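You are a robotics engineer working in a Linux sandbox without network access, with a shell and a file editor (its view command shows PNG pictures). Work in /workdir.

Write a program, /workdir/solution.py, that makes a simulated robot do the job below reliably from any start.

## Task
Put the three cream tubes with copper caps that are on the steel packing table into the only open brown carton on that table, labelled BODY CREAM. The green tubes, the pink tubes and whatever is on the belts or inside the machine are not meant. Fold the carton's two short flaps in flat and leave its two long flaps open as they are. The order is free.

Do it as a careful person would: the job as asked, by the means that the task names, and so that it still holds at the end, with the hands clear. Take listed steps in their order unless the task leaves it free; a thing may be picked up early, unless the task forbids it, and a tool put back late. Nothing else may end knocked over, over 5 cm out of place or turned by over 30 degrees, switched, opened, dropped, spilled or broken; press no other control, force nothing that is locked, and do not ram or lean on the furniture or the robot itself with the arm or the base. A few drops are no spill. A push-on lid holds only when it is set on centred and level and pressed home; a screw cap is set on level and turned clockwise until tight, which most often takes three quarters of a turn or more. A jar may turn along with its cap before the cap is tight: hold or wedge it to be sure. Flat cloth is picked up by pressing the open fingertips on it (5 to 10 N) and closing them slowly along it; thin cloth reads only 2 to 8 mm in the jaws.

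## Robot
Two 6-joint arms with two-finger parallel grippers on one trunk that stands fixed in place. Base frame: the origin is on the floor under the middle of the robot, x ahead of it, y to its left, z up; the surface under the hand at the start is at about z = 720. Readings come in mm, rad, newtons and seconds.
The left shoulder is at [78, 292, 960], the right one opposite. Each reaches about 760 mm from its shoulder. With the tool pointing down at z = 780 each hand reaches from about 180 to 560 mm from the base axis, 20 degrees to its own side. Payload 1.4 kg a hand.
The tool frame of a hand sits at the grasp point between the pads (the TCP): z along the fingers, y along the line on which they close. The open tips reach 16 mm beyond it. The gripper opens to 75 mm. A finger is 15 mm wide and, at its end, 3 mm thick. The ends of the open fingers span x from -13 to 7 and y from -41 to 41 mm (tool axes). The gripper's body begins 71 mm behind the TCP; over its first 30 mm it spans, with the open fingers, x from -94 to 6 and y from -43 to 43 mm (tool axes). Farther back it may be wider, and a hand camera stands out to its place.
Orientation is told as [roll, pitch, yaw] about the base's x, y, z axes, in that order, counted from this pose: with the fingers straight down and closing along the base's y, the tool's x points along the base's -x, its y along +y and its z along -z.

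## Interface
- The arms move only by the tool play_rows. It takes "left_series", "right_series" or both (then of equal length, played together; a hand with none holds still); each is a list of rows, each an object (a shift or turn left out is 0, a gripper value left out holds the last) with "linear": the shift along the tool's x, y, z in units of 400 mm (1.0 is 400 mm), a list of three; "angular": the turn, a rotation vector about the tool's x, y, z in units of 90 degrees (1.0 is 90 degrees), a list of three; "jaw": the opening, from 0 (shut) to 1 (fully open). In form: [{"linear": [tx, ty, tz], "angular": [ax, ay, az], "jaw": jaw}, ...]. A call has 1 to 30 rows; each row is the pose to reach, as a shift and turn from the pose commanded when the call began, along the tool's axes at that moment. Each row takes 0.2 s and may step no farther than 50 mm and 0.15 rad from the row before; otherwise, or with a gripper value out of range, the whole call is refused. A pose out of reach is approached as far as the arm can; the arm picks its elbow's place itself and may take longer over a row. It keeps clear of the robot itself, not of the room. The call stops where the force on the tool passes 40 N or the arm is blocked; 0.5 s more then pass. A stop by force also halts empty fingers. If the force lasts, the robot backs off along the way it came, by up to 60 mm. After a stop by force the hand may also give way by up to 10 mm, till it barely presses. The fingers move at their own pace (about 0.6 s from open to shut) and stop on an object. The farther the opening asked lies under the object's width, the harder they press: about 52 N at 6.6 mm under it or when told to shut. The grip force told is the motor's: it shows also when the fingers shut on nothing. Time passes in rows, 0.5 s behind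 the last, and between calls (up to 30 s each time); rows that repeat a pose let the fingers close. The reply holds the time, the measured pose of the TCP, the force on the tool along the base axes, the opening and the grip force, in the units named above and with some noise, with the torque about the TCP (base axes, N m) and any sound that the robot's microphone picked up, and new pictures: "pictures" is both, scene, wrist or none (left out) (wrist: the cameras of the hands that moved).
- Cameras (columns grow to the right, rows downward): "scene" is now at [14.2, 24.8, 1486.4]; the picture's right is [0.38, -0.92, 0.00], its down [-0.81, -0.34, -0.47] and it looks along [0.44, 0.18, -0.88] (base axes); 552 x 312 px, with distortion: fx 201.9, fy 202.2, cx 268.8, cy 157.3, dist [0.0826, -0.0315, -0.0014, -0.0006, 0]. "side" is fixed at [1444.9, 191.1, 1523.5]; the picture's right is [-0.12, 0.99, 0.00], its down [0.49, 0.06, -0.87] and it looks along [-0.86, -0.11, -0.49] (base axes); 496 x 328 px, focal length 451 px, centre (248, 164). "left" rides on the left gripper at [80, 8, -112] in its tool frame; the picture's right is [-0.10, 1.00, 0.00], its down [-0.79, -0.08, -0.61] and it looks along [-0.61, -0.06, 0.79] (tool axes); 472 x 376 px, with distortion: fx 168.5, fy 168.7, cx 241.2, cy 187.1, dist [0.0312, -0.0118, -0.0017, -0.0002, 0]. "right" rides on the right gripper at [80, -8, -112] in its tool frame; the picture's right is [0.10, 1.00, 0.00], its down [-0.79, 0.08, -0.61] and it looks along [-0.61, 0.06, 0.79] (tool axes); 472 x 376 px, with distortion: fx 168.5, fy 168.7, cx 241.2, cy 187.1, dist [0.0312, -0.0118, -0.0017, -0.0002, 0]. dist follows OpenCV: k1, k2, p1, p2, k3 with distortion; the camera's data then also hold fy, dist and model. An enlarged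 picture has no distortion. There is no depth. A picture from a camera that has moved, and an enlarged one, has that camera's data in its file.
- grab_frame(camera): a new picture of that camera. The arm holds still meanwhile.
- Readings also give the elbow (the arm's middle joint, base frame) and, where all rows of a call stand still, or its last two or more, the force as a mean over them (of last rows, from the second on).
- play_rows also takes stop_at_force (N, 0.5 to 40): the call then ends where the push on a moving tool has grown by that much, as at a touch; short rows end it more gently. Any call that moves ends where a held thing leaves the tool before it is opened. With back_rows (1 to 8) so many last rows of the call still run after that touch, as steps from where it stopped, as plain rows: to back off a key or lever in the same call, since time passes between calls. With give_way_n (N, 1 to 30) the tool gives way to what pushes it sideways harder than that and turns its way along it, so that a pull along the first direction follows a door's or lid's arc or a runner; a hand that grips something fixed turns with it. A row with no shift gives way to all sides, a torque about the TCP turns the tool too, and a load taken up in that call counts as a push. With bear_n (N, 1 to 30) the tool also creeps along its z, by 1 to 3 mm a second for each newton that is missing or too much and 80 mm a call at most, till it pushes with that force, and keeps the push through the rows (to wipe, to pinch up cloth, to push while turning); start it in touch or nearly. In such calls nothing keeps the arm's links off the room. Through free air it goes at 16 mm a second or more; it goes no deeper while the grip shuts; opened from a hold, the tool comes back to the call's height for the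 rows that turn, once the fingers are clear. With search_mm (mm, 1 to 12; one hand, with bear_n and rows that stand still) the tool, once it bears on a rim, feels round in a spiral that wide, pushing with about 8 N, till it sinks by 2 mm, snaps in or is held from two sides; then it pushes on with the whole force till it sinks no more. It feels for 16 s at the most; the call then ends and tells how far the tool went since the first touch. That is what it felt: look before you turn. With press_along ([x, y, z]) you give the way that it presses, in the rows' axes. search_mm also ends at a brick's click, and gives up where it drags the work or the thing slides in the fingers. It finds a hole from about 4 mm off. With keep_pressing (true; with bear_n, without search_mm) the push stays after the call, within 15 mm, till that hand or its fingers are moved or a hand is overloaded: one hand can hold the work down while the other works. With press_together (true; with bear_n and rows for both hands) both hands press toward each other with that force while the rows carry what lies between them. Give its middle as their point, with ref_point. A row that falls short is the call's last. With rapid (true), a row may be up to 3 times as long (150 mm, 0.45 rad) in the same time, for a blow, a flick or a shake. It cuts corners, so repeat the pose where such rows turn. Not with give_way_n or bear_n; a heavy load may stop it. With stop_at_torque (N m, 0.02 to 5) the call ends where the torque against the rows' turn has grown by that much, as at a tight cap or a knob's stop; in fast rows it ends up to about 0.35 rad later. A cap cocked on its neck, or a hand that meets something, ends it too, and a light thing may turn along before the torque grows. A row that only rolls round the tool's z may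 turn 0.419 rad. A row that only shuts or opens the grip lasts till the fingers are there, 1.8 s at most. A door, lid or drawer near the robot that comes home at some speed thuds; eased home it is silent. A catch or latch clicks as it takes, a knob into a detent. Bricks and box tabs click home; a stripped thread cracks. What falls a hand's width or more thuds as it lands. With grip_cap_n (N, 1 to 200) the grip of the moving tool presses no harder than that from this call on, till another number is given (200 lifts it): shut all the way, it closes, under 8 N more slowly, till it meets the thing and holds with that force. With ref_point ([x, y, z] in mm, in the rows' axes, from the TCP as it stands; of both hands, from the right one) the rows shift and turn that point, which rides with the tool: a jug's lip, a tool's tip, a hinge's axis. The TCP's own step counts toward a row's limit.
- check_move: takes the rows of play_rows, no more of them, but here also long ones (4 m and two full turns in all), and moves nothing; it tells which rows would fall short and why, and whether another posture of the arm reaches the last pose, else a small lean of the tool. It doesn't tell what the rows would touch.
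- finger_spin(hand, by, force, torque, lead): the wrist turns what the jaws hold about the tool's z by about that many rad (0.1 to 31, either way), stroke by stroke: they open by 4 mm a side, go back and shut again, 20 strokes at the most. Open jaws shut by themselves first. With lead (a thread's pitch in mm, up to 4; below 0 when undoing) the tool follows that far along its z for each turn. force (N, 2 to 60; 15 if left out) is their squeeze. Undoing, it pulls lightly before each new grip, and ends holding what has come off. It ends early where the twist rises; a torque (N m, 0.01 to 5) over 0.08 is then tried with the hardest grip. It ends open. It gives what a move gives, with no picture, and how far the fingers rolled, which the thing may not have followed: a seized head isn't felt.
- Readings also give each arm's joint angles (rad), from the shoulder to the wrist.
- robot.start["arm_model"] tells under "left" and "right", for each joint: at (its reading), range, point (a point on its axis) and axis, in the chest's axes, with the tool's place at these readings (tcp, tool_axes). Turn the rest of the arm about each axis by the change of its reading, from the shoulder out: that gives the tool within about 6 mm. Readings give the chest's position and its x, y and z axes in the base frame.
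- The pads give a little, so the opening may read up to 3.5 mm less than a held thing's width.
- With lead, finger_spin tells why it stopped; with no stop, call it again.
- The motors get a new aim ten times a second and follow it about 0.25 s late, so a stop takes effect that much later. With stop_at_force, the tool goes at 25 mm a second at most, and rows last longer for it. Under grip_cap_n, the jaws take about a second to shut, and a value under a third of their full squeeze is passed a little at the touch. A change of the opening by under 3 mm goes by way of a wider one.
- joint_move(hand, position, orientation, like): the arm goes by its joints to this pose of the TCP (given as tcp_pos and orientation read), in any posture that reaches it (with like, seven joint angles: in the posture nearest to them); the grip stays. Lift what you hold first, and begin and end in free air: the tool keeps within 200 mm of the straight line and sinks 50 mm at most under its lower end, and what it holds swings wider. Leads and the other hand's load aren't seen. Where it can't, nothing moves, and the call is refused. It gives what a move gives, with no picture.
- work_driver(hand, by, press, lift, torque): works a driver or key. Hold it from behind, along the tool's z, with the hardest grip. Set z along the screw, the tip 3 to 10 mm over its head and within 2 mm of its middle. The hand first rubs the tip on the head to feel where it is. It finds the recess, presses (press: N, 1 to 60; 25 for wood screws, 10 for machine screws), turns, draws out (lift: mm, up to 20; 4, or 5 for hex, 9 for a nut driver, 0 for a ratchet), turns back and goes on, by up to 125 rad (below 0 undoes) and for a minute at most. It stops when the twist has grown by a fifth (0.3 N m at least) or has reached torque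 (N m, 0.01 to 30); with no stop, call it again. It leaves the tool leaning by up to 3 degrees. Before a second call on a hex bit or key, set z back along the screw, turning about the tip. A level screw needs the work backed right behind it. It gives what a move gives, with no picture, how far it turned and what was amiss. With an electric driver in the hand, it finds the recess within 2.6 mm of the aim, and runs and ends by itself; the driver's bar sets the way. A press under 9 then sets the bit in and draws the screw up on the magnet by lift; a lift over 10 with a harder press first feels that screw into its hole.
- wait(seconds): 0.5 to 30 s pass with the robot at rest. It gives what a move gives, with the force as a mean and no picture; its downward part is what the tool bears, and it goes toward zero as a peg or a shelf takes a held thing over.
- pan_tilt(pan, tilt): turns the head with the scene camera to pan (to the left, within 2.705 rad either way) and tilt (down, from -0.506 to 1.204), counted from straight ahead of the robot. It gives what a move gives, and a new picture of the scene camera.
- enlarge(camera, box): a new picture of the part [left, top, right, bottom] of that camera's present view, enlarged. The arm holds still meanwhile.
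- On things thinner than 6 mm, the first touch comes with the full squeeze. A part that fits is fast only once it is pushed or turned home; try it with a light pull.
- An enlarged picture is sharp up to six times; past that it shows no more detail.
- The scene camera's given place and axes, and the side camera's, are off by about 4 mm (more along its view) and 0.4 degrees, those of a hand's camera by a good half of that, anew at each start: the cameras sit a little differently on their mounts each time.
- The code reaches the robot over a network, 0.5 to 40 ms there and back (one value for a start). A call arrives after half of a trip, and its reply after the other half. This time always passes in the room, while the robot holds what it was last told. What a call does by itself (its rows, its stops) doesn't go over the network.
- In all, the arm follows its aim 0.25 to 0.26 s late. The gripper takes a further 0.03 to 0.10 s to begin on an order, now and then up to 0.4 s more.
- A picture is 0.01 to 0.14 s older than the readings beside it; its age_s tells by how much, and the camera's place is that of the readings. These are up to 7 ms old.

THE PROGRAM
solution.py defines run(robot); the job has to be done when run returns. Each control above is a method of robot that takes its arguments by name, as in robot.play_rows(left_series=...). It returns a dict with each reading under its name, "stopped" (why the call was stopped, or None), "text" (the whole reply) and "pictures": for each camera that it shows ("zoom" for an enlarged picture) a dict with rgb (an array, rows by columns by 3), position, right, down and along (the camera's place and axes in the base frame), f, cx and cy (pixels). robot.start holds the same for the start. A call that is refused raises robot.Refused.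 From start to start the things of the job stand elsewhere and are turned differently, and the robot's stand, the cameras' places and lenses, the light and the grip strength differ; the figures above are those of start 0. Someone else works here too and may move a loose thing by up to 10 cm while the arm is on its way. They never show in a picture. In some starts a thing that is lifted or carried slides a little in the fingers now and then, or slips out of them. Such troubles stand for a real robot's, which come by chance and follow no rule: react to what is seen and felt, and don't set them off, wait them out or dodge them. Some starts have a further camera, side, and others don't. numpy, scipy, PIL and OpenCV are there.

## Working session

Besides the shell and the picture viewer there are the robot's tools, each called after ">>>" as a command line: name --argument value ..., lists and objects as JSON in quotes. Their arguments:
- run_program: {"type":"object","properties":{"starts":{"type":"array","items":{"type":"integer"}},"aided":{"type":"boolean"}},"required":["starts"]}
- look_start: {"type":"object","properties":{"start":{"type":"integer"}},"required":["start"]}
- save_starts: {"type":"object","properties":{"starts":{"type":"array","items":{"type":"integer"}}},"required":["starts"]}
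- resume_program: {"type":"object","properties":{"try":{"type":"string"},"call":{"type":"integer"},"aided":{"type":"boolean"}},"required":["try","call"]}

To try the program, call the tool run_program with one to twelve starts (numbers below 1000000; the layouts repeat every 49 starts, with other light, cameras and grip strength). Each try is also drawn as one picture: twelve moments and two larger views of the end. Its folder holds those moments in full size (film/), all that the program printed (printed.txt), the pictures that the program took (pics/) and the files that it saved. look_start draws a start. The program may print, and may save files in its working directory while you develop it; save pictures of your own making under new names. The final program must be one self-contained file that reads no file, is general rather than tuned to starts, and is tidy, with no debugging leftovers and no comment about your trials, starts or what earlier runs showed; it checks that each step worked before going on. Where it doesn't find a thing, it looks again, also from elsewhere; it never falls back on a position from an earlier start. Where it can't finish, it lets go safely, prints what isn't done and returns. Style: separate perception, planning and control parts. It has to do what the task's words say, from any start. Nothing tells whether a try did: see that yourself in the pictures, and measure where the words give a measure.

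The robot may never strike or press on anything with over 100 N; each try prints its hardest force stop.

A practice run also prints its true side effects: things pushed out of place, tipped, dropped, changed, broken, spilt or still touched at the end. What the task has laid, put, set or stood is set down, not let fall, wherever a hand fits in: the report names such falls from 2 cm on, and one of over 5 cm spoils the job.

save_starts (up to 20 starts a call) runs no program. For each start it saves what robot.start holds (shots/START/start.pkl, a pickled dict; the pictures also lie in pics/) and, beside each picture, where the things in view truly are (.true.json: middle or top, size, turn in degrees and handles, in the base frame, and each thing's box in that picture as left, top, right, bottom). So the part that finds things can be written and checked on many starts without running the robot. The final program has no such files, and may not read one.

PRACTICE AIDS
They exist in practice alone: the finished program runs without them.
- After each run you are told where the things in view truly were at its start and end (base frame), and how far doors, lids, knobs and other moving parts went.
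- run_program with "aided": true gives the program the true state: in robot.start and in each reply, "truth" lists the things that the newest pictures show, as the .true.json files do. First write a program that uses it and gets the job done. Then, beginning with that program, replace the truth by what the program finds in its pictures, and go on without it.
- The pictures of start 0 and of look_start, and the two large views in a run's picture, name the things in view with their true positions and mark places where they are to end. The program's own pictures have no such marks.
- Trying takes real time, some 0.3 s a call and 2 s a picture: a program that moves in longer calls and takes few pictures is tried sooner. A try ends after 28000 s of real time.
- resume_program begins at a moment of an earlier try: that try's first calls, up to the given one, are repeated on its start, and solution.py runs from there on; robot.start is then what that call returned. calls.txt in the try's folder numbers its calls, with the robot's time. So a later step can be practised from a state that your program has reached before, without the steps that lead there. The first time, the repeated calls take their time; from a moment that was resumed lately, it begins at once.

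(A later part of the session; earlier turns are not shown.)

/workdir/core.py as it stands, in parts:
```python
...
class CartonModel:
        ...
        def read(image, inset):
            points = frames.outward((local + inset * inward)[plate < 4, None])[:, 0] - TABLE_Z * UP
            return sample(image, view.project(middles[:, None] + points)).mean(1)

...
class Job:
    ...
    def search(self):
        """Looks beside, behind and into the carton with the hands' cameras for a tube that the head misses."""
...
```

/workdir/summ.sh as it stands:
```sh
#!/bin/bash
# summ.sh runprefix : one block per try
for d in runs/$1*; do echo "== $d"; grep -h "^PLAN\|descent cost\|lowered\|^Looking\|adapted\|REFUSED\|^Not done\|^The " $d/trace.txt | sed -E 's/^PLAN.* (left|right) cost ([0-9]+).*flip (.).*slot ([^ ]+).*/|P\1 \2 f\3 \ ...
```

>>> run_program --starts '[101,148,149,151,158,161,164,167]' --aided true

```text
start 101: the program ran to its end; ended at 319 s after 148 calls; force stops 0; side effects: none; picture: runs/021_start101/film.png
truly, at the start (base frame, mm): body cream tube middle [430.0, 354.0, 730.0], turned 0.0 degrees; cardboard carton middle [367.0, 122.0, 777.0], turned -23.0 degrees; body cream tube middle [370.0, -206.0, 730.0], turned 0.0 degrees; body cream tube middle [510.0, -206.0, 730.0], turned 0.0 degrees; left carton flap middle [263.0, 167.0, 859.0], turned to -35.0 degrees (shut 90.0, open 0.0); right carton flap middle [471.0, 77.0, 859.0], turned to -35.0 degrees (shut 90.0, open 0.0); tube cap middle [370.0, -286.0, 740.0], turned 0.0 degrees; tube cap middle [510.0, -285.0, 740.0], turned 0.0 degrees; back carton flap middle [402.0, 203.0, 862.0], turned to -35.0 degrees (shut 90.0, open 0.0); front carton flap middle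 [332.0, 41.0, 862.0], turned to -35.0 degrees (shut 90.0, open 0.0); tube cap middle [430.0, 275.0, 740.0], turned 0.0 degrees; carton belt button middle [630.0, -495.0, 791.0], slid to -0.0 (shut 0.0, open 4.0); rubber stamp middle [470.0, -580.0, 759.0], turned -85.0 degrees; lot card middle [335.0, -610.0, 721.0], turned -90.0 degrees; tray belt button middle [630.0, -555.0, 791.0], slid to -0.0 (shut 0.0, open 4.0); belt speed switch middle [711.0, -525.0, 800.0], turned to -40.0 degrees (shut -40.0, open 40.0)
truly, at the end (base frame, mm): body cream tube middle [361.0, 92.0, 736.0], turned -111.0 degrees; cardboard carton middle [367.0, 122.0, 777.0], turned -23.0 degrees; body cream tube middle [377.0, 151.0, 736.0], turned 70.0 degrees; body cream tube middle [370.0, 131.0, 756.0], turned -113.0 degrees; left carton flap middle [312.0, 146.0, 833.0], turned to 87.1 degrees (shut 90.0, open 0.0); right carton flap middle [422.0, 98.0, 831.0], turned to 90.8 degrees (shut 90.0, open 0.0); lot card middle [335.0, -610.0, 721.0], turned -90.0 degrees; tube cap middle [337.0, 677.0, 740.0], turned 178.0 degrees; rubber stamp middle [470.0, -580.0, 759.0], turned -85.0 degrees; foot balm tube middle [340.0, 756.0, 730.0], turned 178.0 degrees; ink pad middle [460.0, -695.0, 728.0], turned -90.0 degrees; back carton flap middle [402.0, 204.0, 862.0], turned to -34.9 degrees (shut 90.0, open 0.0); foot balm tube middle [409.0, 754.0, 730.0], turned -6.0 degrees
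truly, parts that move: left carton flap turns from 90 (shut) to 0 (open) degrees: -35 at the start, -35 to 87.3 on the way, 87.1 at the end; right carton flap turns from 90 (shut) to 0 (open) degrees: -35 at the start, -81.8 to 90.8 on the way, 90.8 at the end; back carton flap turns from 90 (shut) to 0 (open) degrees: -35 at the start, -35 to -34.9 on the way, -34.9 at the end; front carton flap turns from 90 (shut) to 0 (open) degrees: -35 at the start, -35 to -34.9 on the way, -34.9 at the end; carton belt button slides from 0 (shut) to 4 (open) mm: -0 at the start, -0 to -0 on the way, -0 at the end; tray belt button slides from 0 (shut) to 4 (open) mm: -0 at the start, -0 to -0 on the way, -0 at the end; belt speed switch turns from -40 (shut) to 40 (open) degrees: -40 at the start, -40 to -40 on the way, -40 at the end
Done: three tubes packed and both short flaps folded in.

start 148: the program ran to its end; ended at 349 s after 158 calls; force stops 0; side effects: none; picture: runs/021_start148/film.png
truly, at the start (base frame, mm): body cream tube middle [430.0, 354.0, 730.0], turned 0.0 degrees; cardboard carton middle [457.0, 103.0, 777.0], turned -75.0 degrees; body cream tube middle [370.0, -207.0, 730.0], turned 0.0 degrees; body cream tube middle [510.0, -206.0, 730.0], turned 0.0 degrees; left carton flap middle [427.0, 212.0, 859.0], turned to -35.0 degrees (shut 90.0, open 0.0); right carton flap middle [487.0, -6.0, 859.0], turned to -35.0 degrees (shut 90.0, open 0.0); front carton flap middle [372.0, 79.0, 862.0], turned to -35.0 degrees (shut 90.0, open 0.0); back carton flap middle [543.0, 127.0, 862.0], turned to -35.0 degrees (shut 90.0, open 0.0); tube cap middle [430.0, 275.0, 740.0], turned 0.0 degrees; tube cap middle [370.0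, -286.0, 740.0], turned 0.0 degrees; tube cap middle [510.0, -285.0, 740.0], turned 0.0 degrees
truly, at the end (base frame, mm): body cream tube middle [437.0, 84.0, 736.0], turned -165.0 degrees; cardboard carton middle [457.0, 103.0, 777.0], turned -75.0 degrees; body cream tube middle [464.0, 105.0, 759.0], turned 16.0 degrees; body cream tube middle [487.0, 105.0, 736.0], turned -160.0 degrees; left carton flap middle [441.0, 161.0, 832.0], turned to 89.2 degrees (shut 90.0, open 0.0); right carton flap middle [473.0, 45.0, 829.0], turned to 94.9 degrees (shut 90.0, open 0.0); lot card middle [335.0, -610.0, 721.0], turned -90.0 degrees; tube cap middle [338.0, 677.0, 740.0], turned 178.0 degrees; rubber stamp middle [470.0, -580.0, 759.0], turned -85.0 degrees; foot balm tube middle [340.0, 756.0, 730.0], turned 178.0 degrees; ink pad middle [460.0, -695.0, 728.0], turned -90.0 degrees; foot balm tube middle [410.0, 754.0, 730.0], turned -6.0 degrees
truly, parts that move: left carton flap turns from 90 (shut) to 0 (open) degrees: -35 at the start, -78.6 to 89.2 on the way, 89.2 at the end; right carton flap turns from 90 (shut) to 0 (open) degrees: -35 at the start, -35 to 95.1 on the way, 94.9 at the end; front carton flap turns from 90 (shut) to 0 (open) degrees: -35 at the start, -35 to -34.9 on the way, -34.9 at the end; back carton flap turns from 90 (shut) to 0 (open) degrees: -35 at the start, -35 to -34.9 on the way, -34.9 at the end; carton belt button slides from 0 (shut) to 4 (open) mm: -0 at the start, -0 to -0 on the way, -0 at the end; tray belt button slides from 0 (shut) to 4 (open) mm: -0 at the start, -0 to -0 on the way, -0 at the end; belt speed switch turns from -40 (shut) to 40 (open) degrees: -40 at the start, -40 to -40 on the way, -40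 at the end; front folder spindle knob turns from 0 (shut) to 180 (open) degrees: 0 at the start, 0 to 0 on the way, 0 at the end
Looking again: the tube slipped out of the left hand
Done: three tubes packed and both short flaps folded in.

start 149: the program ran to its end; ended at 319 s after 146 calls; force stops 0; side effects: none; picture: runs/021_start149/film.png
truly, at the start (base frame, mm): body cream tube middle [430.0, 404.0, 730.0], turned 0.0 degrees; cardboard carton middle [413.0, 114.0, 777.0], turned -159.0 degrees; body cream tube middle [370.0, -157.0, 730.0], turned 0.0 degrees; body cream tube middle [510.0, -156.0, 730.0], turned 0.0 degrees; left carton flap middle [518.0, 154.0, 859.0], turned to -35.0 degrees (shut 90.0, open 0.0); right carton flap middle [308.0, 74.0, 859.0], turned to -35.0 degrees (shut 90.0, open 0.0); front carton flap middle [382.0, 197.0, 862.0], turned to -35.0 degrees (shut 90.0, open 0.0); back carton flap middle [445.0, 31.0, 862.0], turned to -35.0 degrees (shut 90.0, open 0.0); tube cap middle [430.0, 325.0, 740.0], turned 0.0 degrees; tube cap middle [370.0, -236.0, 740.0], turned 0.0 degrees; tube cap middle [510.0, -235.0, 740.0], turned 0.0 degrees
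truly, at the end (base frame, mm): body cream tube middle [422.0, 80.0, 736.0], turned 111.0 degrees; cardboard carton middle [415.0, 111.0, 777.0], turned -160.0 degrees; body cream tube middle [416.0, 102.0, 758.0], turned -50.0 degrees; body cream tube middle [417.0, 141.0, 736.0], turned -68.0 degrees; left carton flap middle [471.0, 131.0, 832.0], turned to 88.4 degrees (shut 90.0, open 0.0); right carton flap middle [358.0, 90.0, 834.0], turned to 85.9 degrees (shut 90.0, open 0.0); lot card middle [335.0, -560.0, 721.0], turned -90.0 degrees; tube cap middle [338.0, 727.0, 740.0], turned 178.0 degrees; rubber stamp middle [470.0, -530.0, 759.0], turned -85.0 degrees; ink pad middle [460.0, -645.0, 728.0], turned -90.0 degrees; front carton flap middle [384.0, 194.0, 862.0], turned to -35.0 degrees (shut 90.0, open 0.0); foot balm tube middle [340.0, 806.0, 730.0], turned 178.0 degrees
truly, parts that move: left carton flap turns from 90 (shut) to 0 (open) degrees: -35 at the start, -35 to 88.6 on the way, 88.4 at the end; right carton flap turns from 90 (shut) to 0 (open) degrees: -35 at the start, -78.3 to 85.9 on the way, 85.9 at the end; front carton flap turns from 90 (shut) to 0 (open) degrees: -35 at the start, -35.1 to -35 on the way, -35 at the end; back carton flap turns from 90 (shut) to 0 (open) degrees: -35 at the start, -35 to -34.4 on the way, -34.4 at the end; carton belt button slides from 0 (shut) to 4 (open) mm: -0 at the start, -0 to -0 on the way, -0 at the end; tray belt button slides from 0 (shut) to 4 (open) mm: -0 at the start, -0 to -0 on the way, -0 at the end; belt speed switch turns from -40 (shut) to 40 (open) degrees: -40 at the start, -40 to -40 on the way, -40 at the end; tube belt button slides from 0 (shut) to 4 (open) mm: -0 at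 the start, -0 to -0 on the way, -0 at the end
Done: three tubes packed and both short flaps folded in.

start 151: the program ran to its end; ended at 321 s after 142 calls; force stops 0; side effects: none; picture: runs/021_start151/film.png
truly, at the start (base frame, mm): body cream tube middle [430.0, 304.0, 730.0], turned 0.0 degrees; cardboard carton middle [423.0, 54.0, 777.0], turned -134.0 degrees; body cream tube middle [370.0, -256.0, 730.0], turned 0.0 degrees; body cream tube middle [510.0, -256.0, 730.0], turned 0.0 degrees; left carton flap middle [501.0, 135.0, 859.0], turned to -35.0 degrees (shut 90.0, open 0.0); right carton flap middle [345.0, -27.0, 859.0], turned to -35.0 degrees (shut 90.0, open 0.0); front carton flap middle [359.0, 115.0, 862.0], turned to -35.0 degrees (shut 90.0, open 0.0); back carton flap middle [487.0, -7.0, 862.0], turned to -35.0 degrees (shut 90.0, open 0.0); tube cap middle [430.0, 225.0, 740.0], turned 0.0 degrees; tube cap middle [370.0, -336.0, 740.0], turned 0.0 degrees; tube cap middle [510.0, -335.0, 740.0], turned 0.0 degrees
truly, at the end (base frame, mm): body cream tube middle [453.0, 37.0, 736.0], turned -43.0 degrees; cardboard carton middle [423.0, 54.0, 777.0], turned -134.0 degrees; body cream tube middle [411.0, 79.0, 736.0], turned -41.0 degrees; body cream tube middle [417.0, 60.0, 759.0], turned 126.0 degrees; left carton flap middle [465.0, 97.0, 832.0], turned to 88.3 degrees (shut 90.0, open 0.0); right carton flap middle [382.0, 11.0, 832.0], turned to 88.7 degrees (shut 90.0, open 0.0); tube cap middle [337.0, 627.0, 740.0], turned 178.0 degrees; lot card middle [335.0, -660.0, 721.0], turned -90.0 degrees; foot balm tube middle [340.0, 706.0, 730.0], turned 178.0 degrees; rubber stamp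 middle [470.0, -630.0, 759.0], turned -85.0 degrees; foot balm tube middle [409.0, 704.0, 730.0], turned -6.0 degrees; tube cap middle [418.0, 783.0, 740.0], turned -6.0 degrees; ink pad middle [460.0, -745.0, 728.0], turned -90.0 degrees; tube cap middle [538.0, 629.0, 755.0], turned 90.0 degrees
truly, parts that move: left carton flap turns from 90 (shut) to 0 (open) degrees: -35 at the start, -35 to 88.4 on the way, 88.3 at the end; right carton flap turns from 90 (shut) to 0 (open) degrees: -35 at the start, -75.7 to 88.7 on the way, 88.7 at the end; front carton flap turns from 90 (shut) to 0 (open) degrees: -35 at the start, -35 to -34.9 on the way, -34.9 at the end; back carton flap turns from 90 (shut) to 0 (open) degrees: -35 at the start, -35 to -34.9 on the way, -34.9 at the end; carton belt button slides from 0 (shut) to 4 (open) mm: -0 at the start, -0 to -0 on the way, -0 at the end; tray belt button slides from 0 (shut) to 4 (open) mm: -0 at the start, -0 to -0 on the way, -0 at the end; belt speed switch turns from -40 (shut) to 40 (open) degrees: -40 at the start, -40 to -40 on the way, -40 at the end
Done: three tubes packed and both short flaps folded in.

start 158: the program ran to its end; ended at 328 s after 148 calls; force stops 0; side effects: none; picture: runs/021_start158/film.png
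truly, at the start (base frame, mm): body cream tube middle [380.0, 304.0, 730.0], turned 0.0 degrees; cardboard carton middle [474.0, 62.0, 777.0], turned 143.0 degrees; body cream tube middle [320.0, -256.0, 730.0], turned 0.0 degrees; body cream tube middle [460.0, -256.0, 730.0], turned 0.0 degrees; left carton flap middle [564.0, -5.0, 859.0], turned to -35.0 degrees (shut 90.0, open 0.0); right carton flap middle [384.0, 129.0, 859.0], turned to -35.0 degrees (shut 90.0, open 0.0); back carton flap middle [421.0, -9.0, 862.0], turned to -35.0 degrees (shut 90.0, open 0.0); front carton flap middle [527.0, 133.0, 862.0], turned to -35.0 degrees (shut 90.0, open 0.0); tube cap middle [380.0, 225.0, 740.0], turned 0.0 degrees; tube cap middle [320.0, -336.0, 740.0], turned 0.0 degrees; tube cap middle [460.0, -335.0, 740.0], turned 0.0 degrees
truly, at the end (base frame, mm): body cream tube middle [464.0, 38.0, 736.0], turned -127.0 degrees; cardboard carton middle [475.0, 63.0, 777.0], turned 143.0 degrees; body cream tube middle [495.0, 90.0, 759.0], turned -129.0 degrees; body cream tube middle [484.0, 84.0, 736.0], turned 59.0 degrees; left carton flap middle [523.0, 28.0, 833.0], turned to 88.1 degrees (shut 90.0, open 0.0); right carton flap middle [427.0, 99.0, 828.0], turned to 96.6 degrees (shut 90.0, open 0.0); tube cap middle [288.0, 627.0, 740.0], turned 178.0 degrees; lot card middle [285.0, -660.0, 721.0], turned -90.0 degrees; foot balm tube middle [290.0, 706.0, 730.0], turned 178.0 degrees; rubber stamp middle [420.0, -630.0, 759.0], turned -85.0 degrees; foot balm tube middle [360.0, 704.0, 730.0], turned -6.0 degrees; tube cap middle [488.0, 629.0, 755.0], turned 90.0 degrees; ink pad middle [410.0, -745.0, 728.0], turned -90.0 degrees; tube cap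 middle [368.0, 783.0, 740.0], turned -6.0 degrees; carton belt button middle [580.0, -545.0, 791.0], slid to -0.0 (shut 0.0, open 4.0); tube cap middle [489.0, 730.0, 755.0], turned 90.0 degrees
truly, parts that move: left carton flap turns from 90 (shut) to 0 (open) degrees: -35 at the start, -35 to 88.3 on the way, 88.1 at the end; right carton flap turns from 90 (shut) to 0 (open) degrees: -35 at the start, -75.5 to 96.6 on the way, 96.6 at the end; back carton flap turns from 90 (shut) to 0 (open) degrees: -35 at the start, -35 to -34.9 on the way, -34.9 at the end; front carton flap turns from 90 (shut) to 0 (open) degrees: -35 at the start, -35 to -34.9 on the way, -34.9 at the end; carton belt button slides from 0 (shut) to 4 (open) mm: -0 at the start, -0 to -0 on the way, -0 at the end; tray belt button slides from 0 (shut) to 4 (open) mm: -0 at the start, -0 to -0 on the way, -0 at the end; belt speed switch turns from -40 (shut) to 40 (open) degrees: -40 at the start, -40 to -40 on the way, -40 at the end; front carton flap turns from 90 (shut) to 0 (open) degrees: -35 at the start, -35 to -35 on the way, -35 at the end
Looking again: no hand gets at the flap
Looking again: no hand gets at the flap
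Looking again: no hand gets at the flap
Not done: a short flap stands at 97 instead of 90 degrees

start 161: the program ran to its end; ended at 363 s after 158 calls; force stops 0; side effects: none; picture: runs/021_start161/film.png
truly, at the start (base frame, mm): body cream tube middle [380.0, 354.0, 730.0], turned 0.0 degrees; cardboard carton middle [414.0, 112.0, 777.0], turned 134.0 degrees; body cream tube middle [320.0, -206.0, 730.0], turned 0.0 degrees; body cream tube middle [460.0, -206.0, 730.0], turned 0.0 degrees; left carton flap middle [493.0, 31.0, 859.0], turned to -35.0 degrees (shut 90.0, open 0.0); right carton flap middle [335.0, 193.0, 859.0], turned to -35.0 degrees (shut 90.0, open 0.0); back carton flap middle [351.0, 50.0, 862.0], turned to -35.0 degrees (shut 90.0, open 0.0); front carton flap middle [478.0, 174.0, 862.0], turned to -35.0 degrees (shut 90.0, open 0.0); tube cap middle [380.0, 275.0, 740.0], turned 0.0 degrees; tube cap middle [320.0, -286.0, 740.0], turned 0.0 degrees; tube cap middle [460.0, -285.0, 740.0], turned 0.0 degrees
truly, at the end (base frame, mm): body cream tube middle [391.0, 81.0, 736.0], turned -137.0 degrees; cardboard carton middle [414.0, 112.0, 777.0], turned 134.0 degrees; body cream tube middle [410.0, 117.0, 748.0], turned 52.0 degrees; body cream tube middle [451.0, 134.0, 736.0], turned -137.0 degrees; left carton flap middle [456.0, 69.0, 832.0], turned to 88.9 degrees (shut 90.0, open 0.0); right carton flap middle [372.0, 155.0, 831.0], turned to 90.2 degrees (shut 90.0, open 0.0); lot card middle [285.0, -610.0, 721.0], turned -90.0 degrees; tube cap middle [288.0, 677.0, 740.0], turned 178.0 degrees; rubber stamp middle [420.0, -580.0, 759.0], turned -85.0 degrees; foot balm tube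 middle [290.0, 756.0, 730.0], turned 178.0 degrees; ink pad middle [410.0, -695.0, 728.0], turned -90.0 degrees; foot balm tube middle [360.0, 754.0, 730.0], turned -6.0 degrees; tube cap middle [488.0, 679.0, 755.0], turned 90.0 degrees; carton belt button middle [580.0, -495.0, 791.0], slid to -0.0 (shut 0.0, open 4.0); tray belt button middle [580.0, -555.0, 791.0], slid to -0.0 (shut 0.0, open 4.0); tube belt button middle [580.0, -615.0, 791.0], slid to -0.0 (shut 0.0, open 4.0)
truly, parts that move: left carton flap turns from 90 (shut) to 0 (open) degrees: -35 at the start, -35 to 89.2 on the way, 88.9 at the end; right carton flap turns from 90 (shut) to 0 (open) degrees: -35 at the start, -74.8 to 90.2 on the way, 90.2 at the end; back carton flap turns from 90 (shut) to 0 (open) degrees: -35 at the start, -35 to -34.9 on the way, -34.9 at the end; front carton flap turns from 90 (shut) to 0 (open) degrees: -35 at the start, -35 to -34.9 on the way, -34.9 at the end; carton belt button slides from 0 (shut) to 4 (open) mm: -0 at the start, -0 to -0 on the way, -0 at the end; tray belt button slides from 0 (shut) to 4 (open) mm: -0 at the start, -0 to -0 on the way, -0 at the end; belt speed switch turns from -40 (shut) to 40 (open) degrees: -40 at the start, -40 to -40 on the way, -40 at the end; tube belt button slides from 0 (shut) to 4 (open) mm: -0 at the start, -0 to -0 on the way, -0 at the end
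Looking again: the tube slipped out of the left hand
Done: three tubes packed and both short flaps folded in.

start 164: the program ran to its end; ended at 334 s after 152 calls; force stops 0; side effects: none; picture: runs/021_start164/film.png
truly, at the start (base frame, mm): body cream tube middle [480.0, 354.0, 730.0], turned 0.0 degrees; cardboard carton middle [470.0, 125.0, 777.0], turned 160.0 degrees; body cream tube middle [420.0, -206.0, 730.0], turned 0.0 degrees; body cream tube middle [560.0, -206.0, 730.0], turned 0.0 degrees; left carton flap middle [576.0, 86.0, 859.0], turned to -35.0 degrees (shut 90.0, open 0.0); right carton flap middle [364.0, 164.0, 859.0], turned to -35.0 degrees (shut 90.0, open 0.0); tube cap middle [420.0, -286.0, 740.0], turned 0.0 degrees; tube cap middle [560.0, -285.0, 740.0], turned 0.0 degrees; rubber stamp middle [520.0, -580.0, 759.0], turned -85.0 degrees; back carton flap middle [440.0, 42.0, 862.0], turned to -35.0 degrees (shut 90.0, open 0.0); lot card middle [385.0, -610.0, 721.0], turned -90.0 degrees; carton belt button middle [680.0, -495.0, 791.0], slid to -0.0 (shut 0.0, open 4.0); tube cap middle [387.0, 677.0, 740.0], turned 178.0 degrees; tray belt button middle [680.0, -555.0, 791.0], slid to -0.0 (shut 0.0, open 4.0); foot balm tube middle [390.0, 756.0, 730.0], turned 178.0 degrees; front carton flap middle [500.0, 208.0, 862.0], turned to -35.0 degrees (shut 90.0, open 0.0)
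truly, at the end (base frame, mm): body cream tube middle [459.0, 98.0, 736.0], turned 69.0 degrees; cardboard carton middle [473.0, 126.0, 777.0], turned 160.0 degrees; body cream tube middle [478.0, 159.0, 737.0], turned 75.0 degrees; body cream tube middle [486.0, 164.0, 759.0], turned -116.0 degrees; left carton flap middle [529.0, 106.0, 832.0], turned to 89.1 degrees (shut 90.0, open 0.0); right carton flap middle [416.0, 147.0, 832.0], turned to 88.6 degrees (shut 90.0, open 0.0); lot card middle [385.0, -610.0, 721.0], turned -90.0 degrees; tube cap middle [387.0, 677.0, 740.0], turned 178.0 degrees; foot balm tube middle [390.0, 756.0, 730.0], turned 178.0 degrees; rubber stamp middle [520.0, -580.0, 759.0], turned -85.0 degrees; ink pad middle [510.0, -695.0, 728.0], turned -90.0 degrees
truly, parts that move: left carton flap turns from 90 (shut) to 0 (open) degrees: -35 at the start, -74.8 to 89.1 on the way, 89.1 at the end; right carton flap turns from 90 (shut) to 0 (open) degrees: -35 at the start, -35 to 88.8 on the way, 88.6 at the end; back carton flap turns from 90 (shut) to 0 (open) degrees: -35 at the start, -35 to -34.9 on the way, -34.9 at the end; carton belt button slides from 0 (shut) to 4 (open) mm: -0 at the start, -0 to -0 on the way, -0 at the end; tray belt button slides from 0 (shut) to 4 (open) mm: -0 at the start, -0 to -0 on the way, -0 at the end; front carton flap turns from 90 (shut) to 0 (open) degrees: -35 at the start, -35 to -34.9 on the way, -34.9 at the end; tube belt button slides from 0 (shut) to 4 (open) mm: -0 at the start, -0 to -0 on the way, -0 at the end; belt speed switch turns from -40 (shut) to 40 (open) degrees: -40 at the start, -40 to -40 on the way, -40 at the end
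Done: three tubes packed and both short flaps folded in.

start 167: the program ran to its end; ended at 277 s after 125 calls; force stops 0; side effects: none; picture: runs/021_start167/film.png
truly, at the start (base frame, mm): body cream tube middle [380.0, 354.0, 730.0], turned 0.0 degrees; cardboard carton middle [440.0, 23.0, 777.0], turned -2.0 degrees; body cream tube middle [320.0, -206.0, 730.0], turned 0.0 degrees; body cream tube middle [460.0, -206.0, 730.0], turned 0.0 degrees; left carton flap middle [327.0, 27.0, 859.0], turned to -35.0 degrees (shut 90.0, open 0.0); right carton flap middle [553.0, 19.0, 859.0], turned to -35.0 degrees (shut 90.0, open 0.0); back carton flap middle [443.0, 112.0, 862.0], turned to -35.0 degrees (shut 90.0, open 0.0); front carton flap middle [437.0, -66.0, 862.0], turned to -35.0 degrees (shut 90.0, open 0.0); tube cap middle [380.0, 275.0, 740.0], turned 0.0 degrees; tube cap middle [320.0, -286.0, 740.0], turned 0.0 degrees; tube cap middle [460.0, -285.0, 740.0], turned 0.0 degrees
truly, at the end (base frame, mm): body cream tube middle [436.0, -3.0, 736.0], turned 89.0 degrees; cardboard carton middle [441.0, 21.0, 777.0], turned -1.0 degrees; body cream tube middle [432.0, 57.0, 736.0], turned 86.0 degrees; body cream tube middle [441.0, 34.0, 758.0], turned -84.0 degrees; left carton flap middle [381.0, 23.0, 833.0], turned to 87.3 degrees (shut 90.0, open 0.0); right carton flap middle [501.0, 20.0, 833.0], turned to 88.2 degrees (shut 90.0, open 0.0); lot card middle [285.0, -610.0, 721.0], turned -90.0 degrees; tube cap middle [288.0, 677.0, 740.0], turned 178.0 degrees; rubber stamp middle [420.0, -580.0, 759.0], turned -85.0 degrees; foot balm tube middle [290.0, 756.0, 730.0], turned 178.0 degrees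; ink pad middle [410.0, -695.0, 728.0], turned -90.0 degrees; foot balm tube middle [360.0, 754.0, 730.0], turned -6.0 degrees; tube cap middle [488.0, 679.0, 755.0], turned 90.0 degrees; carton belt button middle [580.0, -495.0, 791.0], slid to -0.0 (shut 0.0, open 4.0); tray belt button middle [580.0, -555.0, 791.0], slid to -0.0 (shut 0.0, open 4.0)
truly, parts that move: left carton flap turns from 90 (shut) to 0 (open) degrees: -35 at the start, -35 to 87.5 on the way, 87.3 at the end; right carton flap turns from 90 (shut) to 0 (open) degrees: -35 at the start, -35 to 88.2 on the way, 88.2 at the end; back carton flap turns from 90 (shut) to 0 (open) degrees: -35 at the start, -35 to -34.9 on the way, -34.9 at the end; front carton flap turns from 90 (shut) to 0 (open) degrees: -35 at the start, -35 to -34.8 on the way, -34.8 at the end; carton belt button slides from 0 (shut) to 4 (open) mm: -0 at the start, -0 to -0 on the way, -0 at the end; tray belt button slides from 0 (shut) to 4 (open) mm: -0 at the start, -0 to -0 on the way, -0 at the end; belt speed switch turns from -40 (shut) to 40 (open) degrees: -40 at the start, -40 to -40 on the way, -40 at the end; tube belt button slides from 0 (shut) to 4 (open) mm: -0 at the start, -0 to -0 on the way, -0 at the end
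Done: three tubes packed and both short flaps folded in.
```

```bash
cd /workdir && ./summ.sh 021; cat > ends.py <<'E'
import re,sys,glob
# last pushes of every fold to 90
for d in sys.argv[1:]:
    L=open(f'runs/{d}/trace.txt').read().split('\n'); print('==',d); on=False
    for i,l in enumerate(L):
        if l.startswith('SWINGPLAN'): last=l
        if 'adapted' in l: print(last,l.strip())
        if 'push_flap' in l or 'REFUSED' in l:
            t=re.findall(r"\('(left |right)', ([-0-9.]+)\)",L[i+1]); c=[x for x in L[i+2:i+5] if 'carton' in x]
            m=re.search(r'flaps \[([^\]]*)\] \+-\[([^\]]*)\] bias (\[[^\]]*\]) sup (\S+)',c[-1] if c and '#' in c[-1] and c[-1].split()[0]==c[0].split()[0] else c[0]) if c else None
            if m and max(float(x) for x in m.group(1).split()[:2])>55: print('  ',re.sub(r' +',' ',l)[11:75],[x[1] for x in t],'est',m.group(1).split()[:2],m.group(2).split(),m.group(4))
E
python3 ends.py 021_start158 021_start148 020_start114 021_start149
```

```text
== runs/021_start101
|Pright 24 fT 34/0/0 d8 d8 d9 z747.2 |Pright 40 fF -34/0/1 |Pleft 6 fF -34/0/1 |Pleft 9 fF -34/0/1 |S0 |Pleft 6 fF -34/0/1 d4 d4 d4 z740. |Pright 2 fF 0/27/1 d2 d3 d3 z773.7 |S2 |S16 
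== runs/021_start148
|Pright 14 fF 34/0/1 d7 d7 d7 z742.1 |Pleft 31 fT -34/0/0 |Pleft 31 fT -34/0/0 |Pleft 9 fF -34/0/1 |S0 |Pleft 9 fF -34/0/1 d7 d7 d7 z769.3 |Pleft 16 fT 0/29/0 Looking again: the tube slipped out of the left hand |Pleft 12 fT 0/29/0 d5 d5 d5 z762.8 |S3 |S11 
== runs/021_start149
|Pleft 23 fT -34/0/0 d5 d6 d6 z742.5 |Pright 66 fF 34/0/1 |Pright 67 fF 34/0/1 |Pright 7 fF 34/0/1 |S0 |Pright 8 fF 34/0/1 d5 d5 d6 z740.9 |Pright 2 fF 0/27/1 d2 d2 d2 z772.9 |S8 |S23 
== runs/021_start151
|Pleft 22 fT -34/0/1 d10 d10 d11 z744.6 |Pright 66 fF 34/0/1 |Pright 66 fF 34/0/1 |Pright 5 fF 34/0/1 |S0 |Pright 6 fF 34/0/1 d8 d6 d7 z751.4 |Pright 1 fT 0/19/0 d2 d2 d2 z790.3 |S3 |S12 
== runs/021_start158
|Pright 24 fT 34/0/0 d13 d17 d18 z745.7 |Pright 44 fF -34/0/1 |Pleft 25 fT -34/0/0 |Pleft 7 fF -34/0/1 |S0 |Pleft 10 fF -34/0/1 d7 d7 d7 z741.2 |Pright 2 fF 34/21/1 d3 d3 d3 z775. |S6 |S10 Looking again: no hand gets at the flap Looking again: no hand gets at the flap Looking again: no hand gets at the flap Not done: a short flap stands at 97 instead of 90 degrees 
== runs/021_start161
|Pright 24 fT 34/0/1 d10 d10 d10 z745.5 |Pright 44 fF -34/0/0 |Pleft 9 fF -34/0/1 |Pleft 5 fF -34/0/1 |S0 |Pleft 6 fF -34/0/1 d5 Looking again: the tube slipped out of the left hand |Pleft 10 fF -34/0/1 d7 d7 d7 z742.3 |Pright 1 fF 0/19/0 d1 d1 d2 z769.5 |S3 |S11 
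== runs/021_start164
|Pright 9 fF 34/0/0 d7 d7 d7 z744.2 |Pright 67 fF -34/0/0 |Pleft 23 fT -34/0/0 |Pleft 44 fT -34/0/0 |S3 |Pleft 23 fT -34/0/0 d7 d6 d7 z745.5 |Pright 13 fT 34/21/1 d5 d4 d4 z780.5 |S3 |S31 
== runs/021_start167
|Pright 24 fT 34/0/0 d14 d17 d19 z740.8 |Pleft 28 fT -34/0/0 d9 d11 d11 z753.8 |Pright 0 fF 0/20/1 d1 d1 d1 z774. |S3 |S36 
== 021_start158
SWINGPLAN side 1 to -80 left cost 0  adapted cost 0
SWINGPLAN side 0 to 90 right cost 7 (1.3s) adapted cost 6
   right t=263.8 p=[500.5 11.3 874.5] lag=[-2.7 0.5 -9.4] o=0.0  ['63.8', '-75.3'] est ['64.9', '-76.'] ['1.3', '1.7'] 0.87/75
   right t=265.2 p=[494.5 15.7 851.7] lag=[-1.4 1.1 -6.1] o=0.0  ['88.2', '-75.3'] est ['88.4', '-76.'] ['1.8', '1.7'] 0.93/61
SWINGPLAN side 1 to 90 right cost 12 (2.2s) adapted cost 10
   right t=295.2 p=[369.9 129.3 884.1] lag=[ 1.2 -0.3 8. ] o=0.0  ['88.3', '-27.0'] est ['90.3', '-26.8'] ['1.2', '0.9'] 0.84/95
   right t=297.7 p=[405.2 102.6 886.7] lag=[ 2.4 -0.5 6.7] o=0.0  ['88.2', '28.6'] est ['89.5', '27.8'] ['1.3', '0.9'] 0.85/91
   right t=300.4 p=[430.7 87.2 871.7] lag=[ 0.2 -2. -7.6] o=0.0  ['88.2', '63.8'] est ['89.5', '64.5'] ['1.4', '1.'] 0.97/87
   right t=301.8 p=[434.1 82.6 856.2] lag=[ 1.5 -1.6 -8.4] o=0.0  ['88.1', '80.4'] est ['89.3', '81.2'] ['1.3', '1.3'] 0.95/86
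   right t=303.1 p=[436.4 81.4 845.5] lag=[ 0.3 -1.3 -3.9] o=0.0 [' ['88.1', '96.1'] est ['89.3', '96.3'] ['1.3', '2.'] 0.95/83
== 021_start148
SWINGPLAN side 1 to -80 left cost 0  adapted cost 0
SWINGPLAN side 0 to 90 right cost 4 (2.2s) adapted cost 3
   right t=302.3 p=[473.5 55.5 864.3] lag=[-1. 3. 0.1] o=0.0  ['-78.5', '74.4'] est ['74.7', '-79.5'] ['1.5', '1.7'] 0.84/85
   right t=303.7 p=[475.1 58.6 859.2] lag=[-1.8 1.4 -4.4] o=0.0  ['-78.4', '79.8'] est ['80.7', '-79.5'] ['1.7', '1.7'] 0.84/85
   right t=304.9 p=[473.8 58.5 848.6] lag=[-0.8 2.5 -1.5] o=0.0 ['h ['-78.4', '95.1'] est ['94.7', '-79.5'] ['2.2', '1.7'] 0.88/80
SWINGPLAN side 1 to 90 left cost 13 (3.7s) adapted cost 11
   left t=334.3 p=[427.2 236.3 883.1] lag=[ 3. -0.8 4.8] o=0.1  ['-31.1', '95.1'] est ['95.3', '-32.1'] ['1.1', '0.9'] 0.85/112
   left t=336.8 p=[440.3 192.1 890.9] lag=[ 2.5 -1.6 3. ] o=0.1  ['23.7', '95.0'] est ['95.2', '22.6'] ['1.3', '0.9'] 0.85/110
   left t=339.6 p=[450.5 160. 865.5] lag=[ 1.5 -2. -2.8] o=0.1  ['71.8', '94.9'] est ['94.8', '72.8'] ['1.4', '1.6'] 0.91/103
   left t=340.8 p=[450.8 156.6 857.2] lag=[ 1.7 -1.5 -2.9] o=0.1  ['84.6', '94.9'] est ['94.8', '84.9'] ['1.4', '2.1'] 0.91/97
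   left t=341.8 p=[452.5 155.8 854.3] lag=[ 0.4 -1.1 -3.8] o=0.1  ['89.1', '94.9'] est ['94.8', '89.'] ['1.4', '2.3'] 0.92/93
== 020_start114
SWINGPLAN side 0 to -80 right cost 1 (1.3s) adapted cost 1
SWINGPLAN side 1 to 90 left cost 3 (1.7s) adapted cost 2
   left t=260.9 p=[531.1 126.6 871.5] lag=[ 0.4 -1.3 -7.1] o=0.0  ['-88.1', '65.3'] est ['-86.2', '65.7'] ['1.7', '1.1'] 0.88/86
   left t=262.3 p=[532.5 119.3 854. ] lag=[-1.4 -0.2 -7. ] o=0.0  ['-88.0', '85.0'] est ['-86.2', '85.3'] ['1.7', '1.6'] 0.89/84
   left t=263.3 p=[533.1 119.2 850.2] lag=[-1.8 -0.8 -7. ] o=0.0 [' ['-88.0', '90.0'] est ['-86.2', '90.'] ['1.7', '1.7'] 0.86/83
SWINGPLAN side 0 to 90 right cost 16 (4.7s) adapted cost 14
   right t=296.6 p=[514.1 -63. 872.7] lag=[2.8 1.3 9.7] o=0.0  ['-37.8', '90.1'] est ['-38.1', '91.3'] ['0.9', '0.9'] 0.89/113
   right t=299.0 p=[520.4 -15.6 898.9] lag=[-1. 0.8 -4.4] o=0.0  ['17.7', '90.0'] est ['17.', '91.'] ['0.9', '1.1'] 0.89/111
   right t=302.1 p=[522.4 23.3 868.3] lag=[-0.8 1. -5.8] o=0.0  ['66.3', '90.0'] est ['66.8', '90.9'] ['1.6', '1.2'] 0.91/92
   right t=303.4 p=[524. 30.4 854.4] lag=[-1.2 -0.5 -6.6] o=0.0  ['82.6', '90.0'] est ['82.9', '90.8'] ['2.2', '1.2'] 0.91/96
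   right t=304.5 p=[524. 31.4 851.4] lag=[-0.9 -0.4 -9.4] o=0.0  ['86.3', '90.0'] est ['86.5', '90.8'] ['2.4', '1.2'] 0.91/97
   right t=305.4 p=[524.3 32. 845.6] lag=[-1.2 -0.4 -6.7] o=0.0 ['h ['92.6', '89.9'] est ['91.6', '90.8'] ['2.6', '1.2'] 0.89/90
== 021_start149
SWINGPLAN side 1 to -80 left cost 0  adapted cost 0
SWINGPLAN side 0 to 90 left cost 10 (2.6s) adapted cost 8
   left t=269.4 p=[458.5 135.3 865.5] lag=[-1.7 0.5 -0.3] o=0.0  ['72.5', '-78.1'] est ['73.7', '-81.2'] ['1.4', '1.7'] 0.81/76
   left t=270.7 p=[455.9 133.5 857.1] lag=[-1.5 0.4 -2. ] o=0.0  ['81.9', '-78.1'] est ['83.3', '-81.2'] ['1.6', '1.7'] 0.81/74
   left t=271.6 p=[454.1 133.2 851.6] lag=[-0.1 0.4 -2.4] o=0.0  ['88.6', '-78.1'] est ['89.7', '-81.2'] ['1.8', '1.7'] 0.82/73
SWINGPLAN side 1 to 90 left cost 36 (3.8s) adapted cost 23
   left t=302.6 p=[305.2 47.8 885.6] lag=[ 0.8 -3. 5.8] o=0.0  ['88.6', '-29.6'] est ['89.7', '-29.6'] ['1.', '1.'] 0.86/106
   left t=306.1 p=[348.1 63.5 891.7] lag=[ 1. -2.6 2.5] o=0.0  ['88.5', '24.6'] est ['89.5', '24.1'] ['1.1', '1.1'] 0.87/90
   left t=308.4 p=[376.5 72.7 866.4] lag=[ 1.6 -1.1 -2.4] o=0.0  ['88.5', '70.9'] est ['89.4', '72.1'] ['1.1', '2.5'] 0.94/80
   left t=309.6 p=[380.5 72.5 857.9] lag=[ 1. 0.1 -4.4] o=0.0  ['88.5', '81.4'] est ['89.4', '83.5'] ['1.1', '2.9'] 0.94/81
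   left t=310.6 p=[383.3 71.7 853.6] lag=[-0.6 1.2 -6.3] o=0.0  ['88.5', '85.9'] est ['89.5', '89.6'] ['1.1', '5.9'] 0.94/75
```

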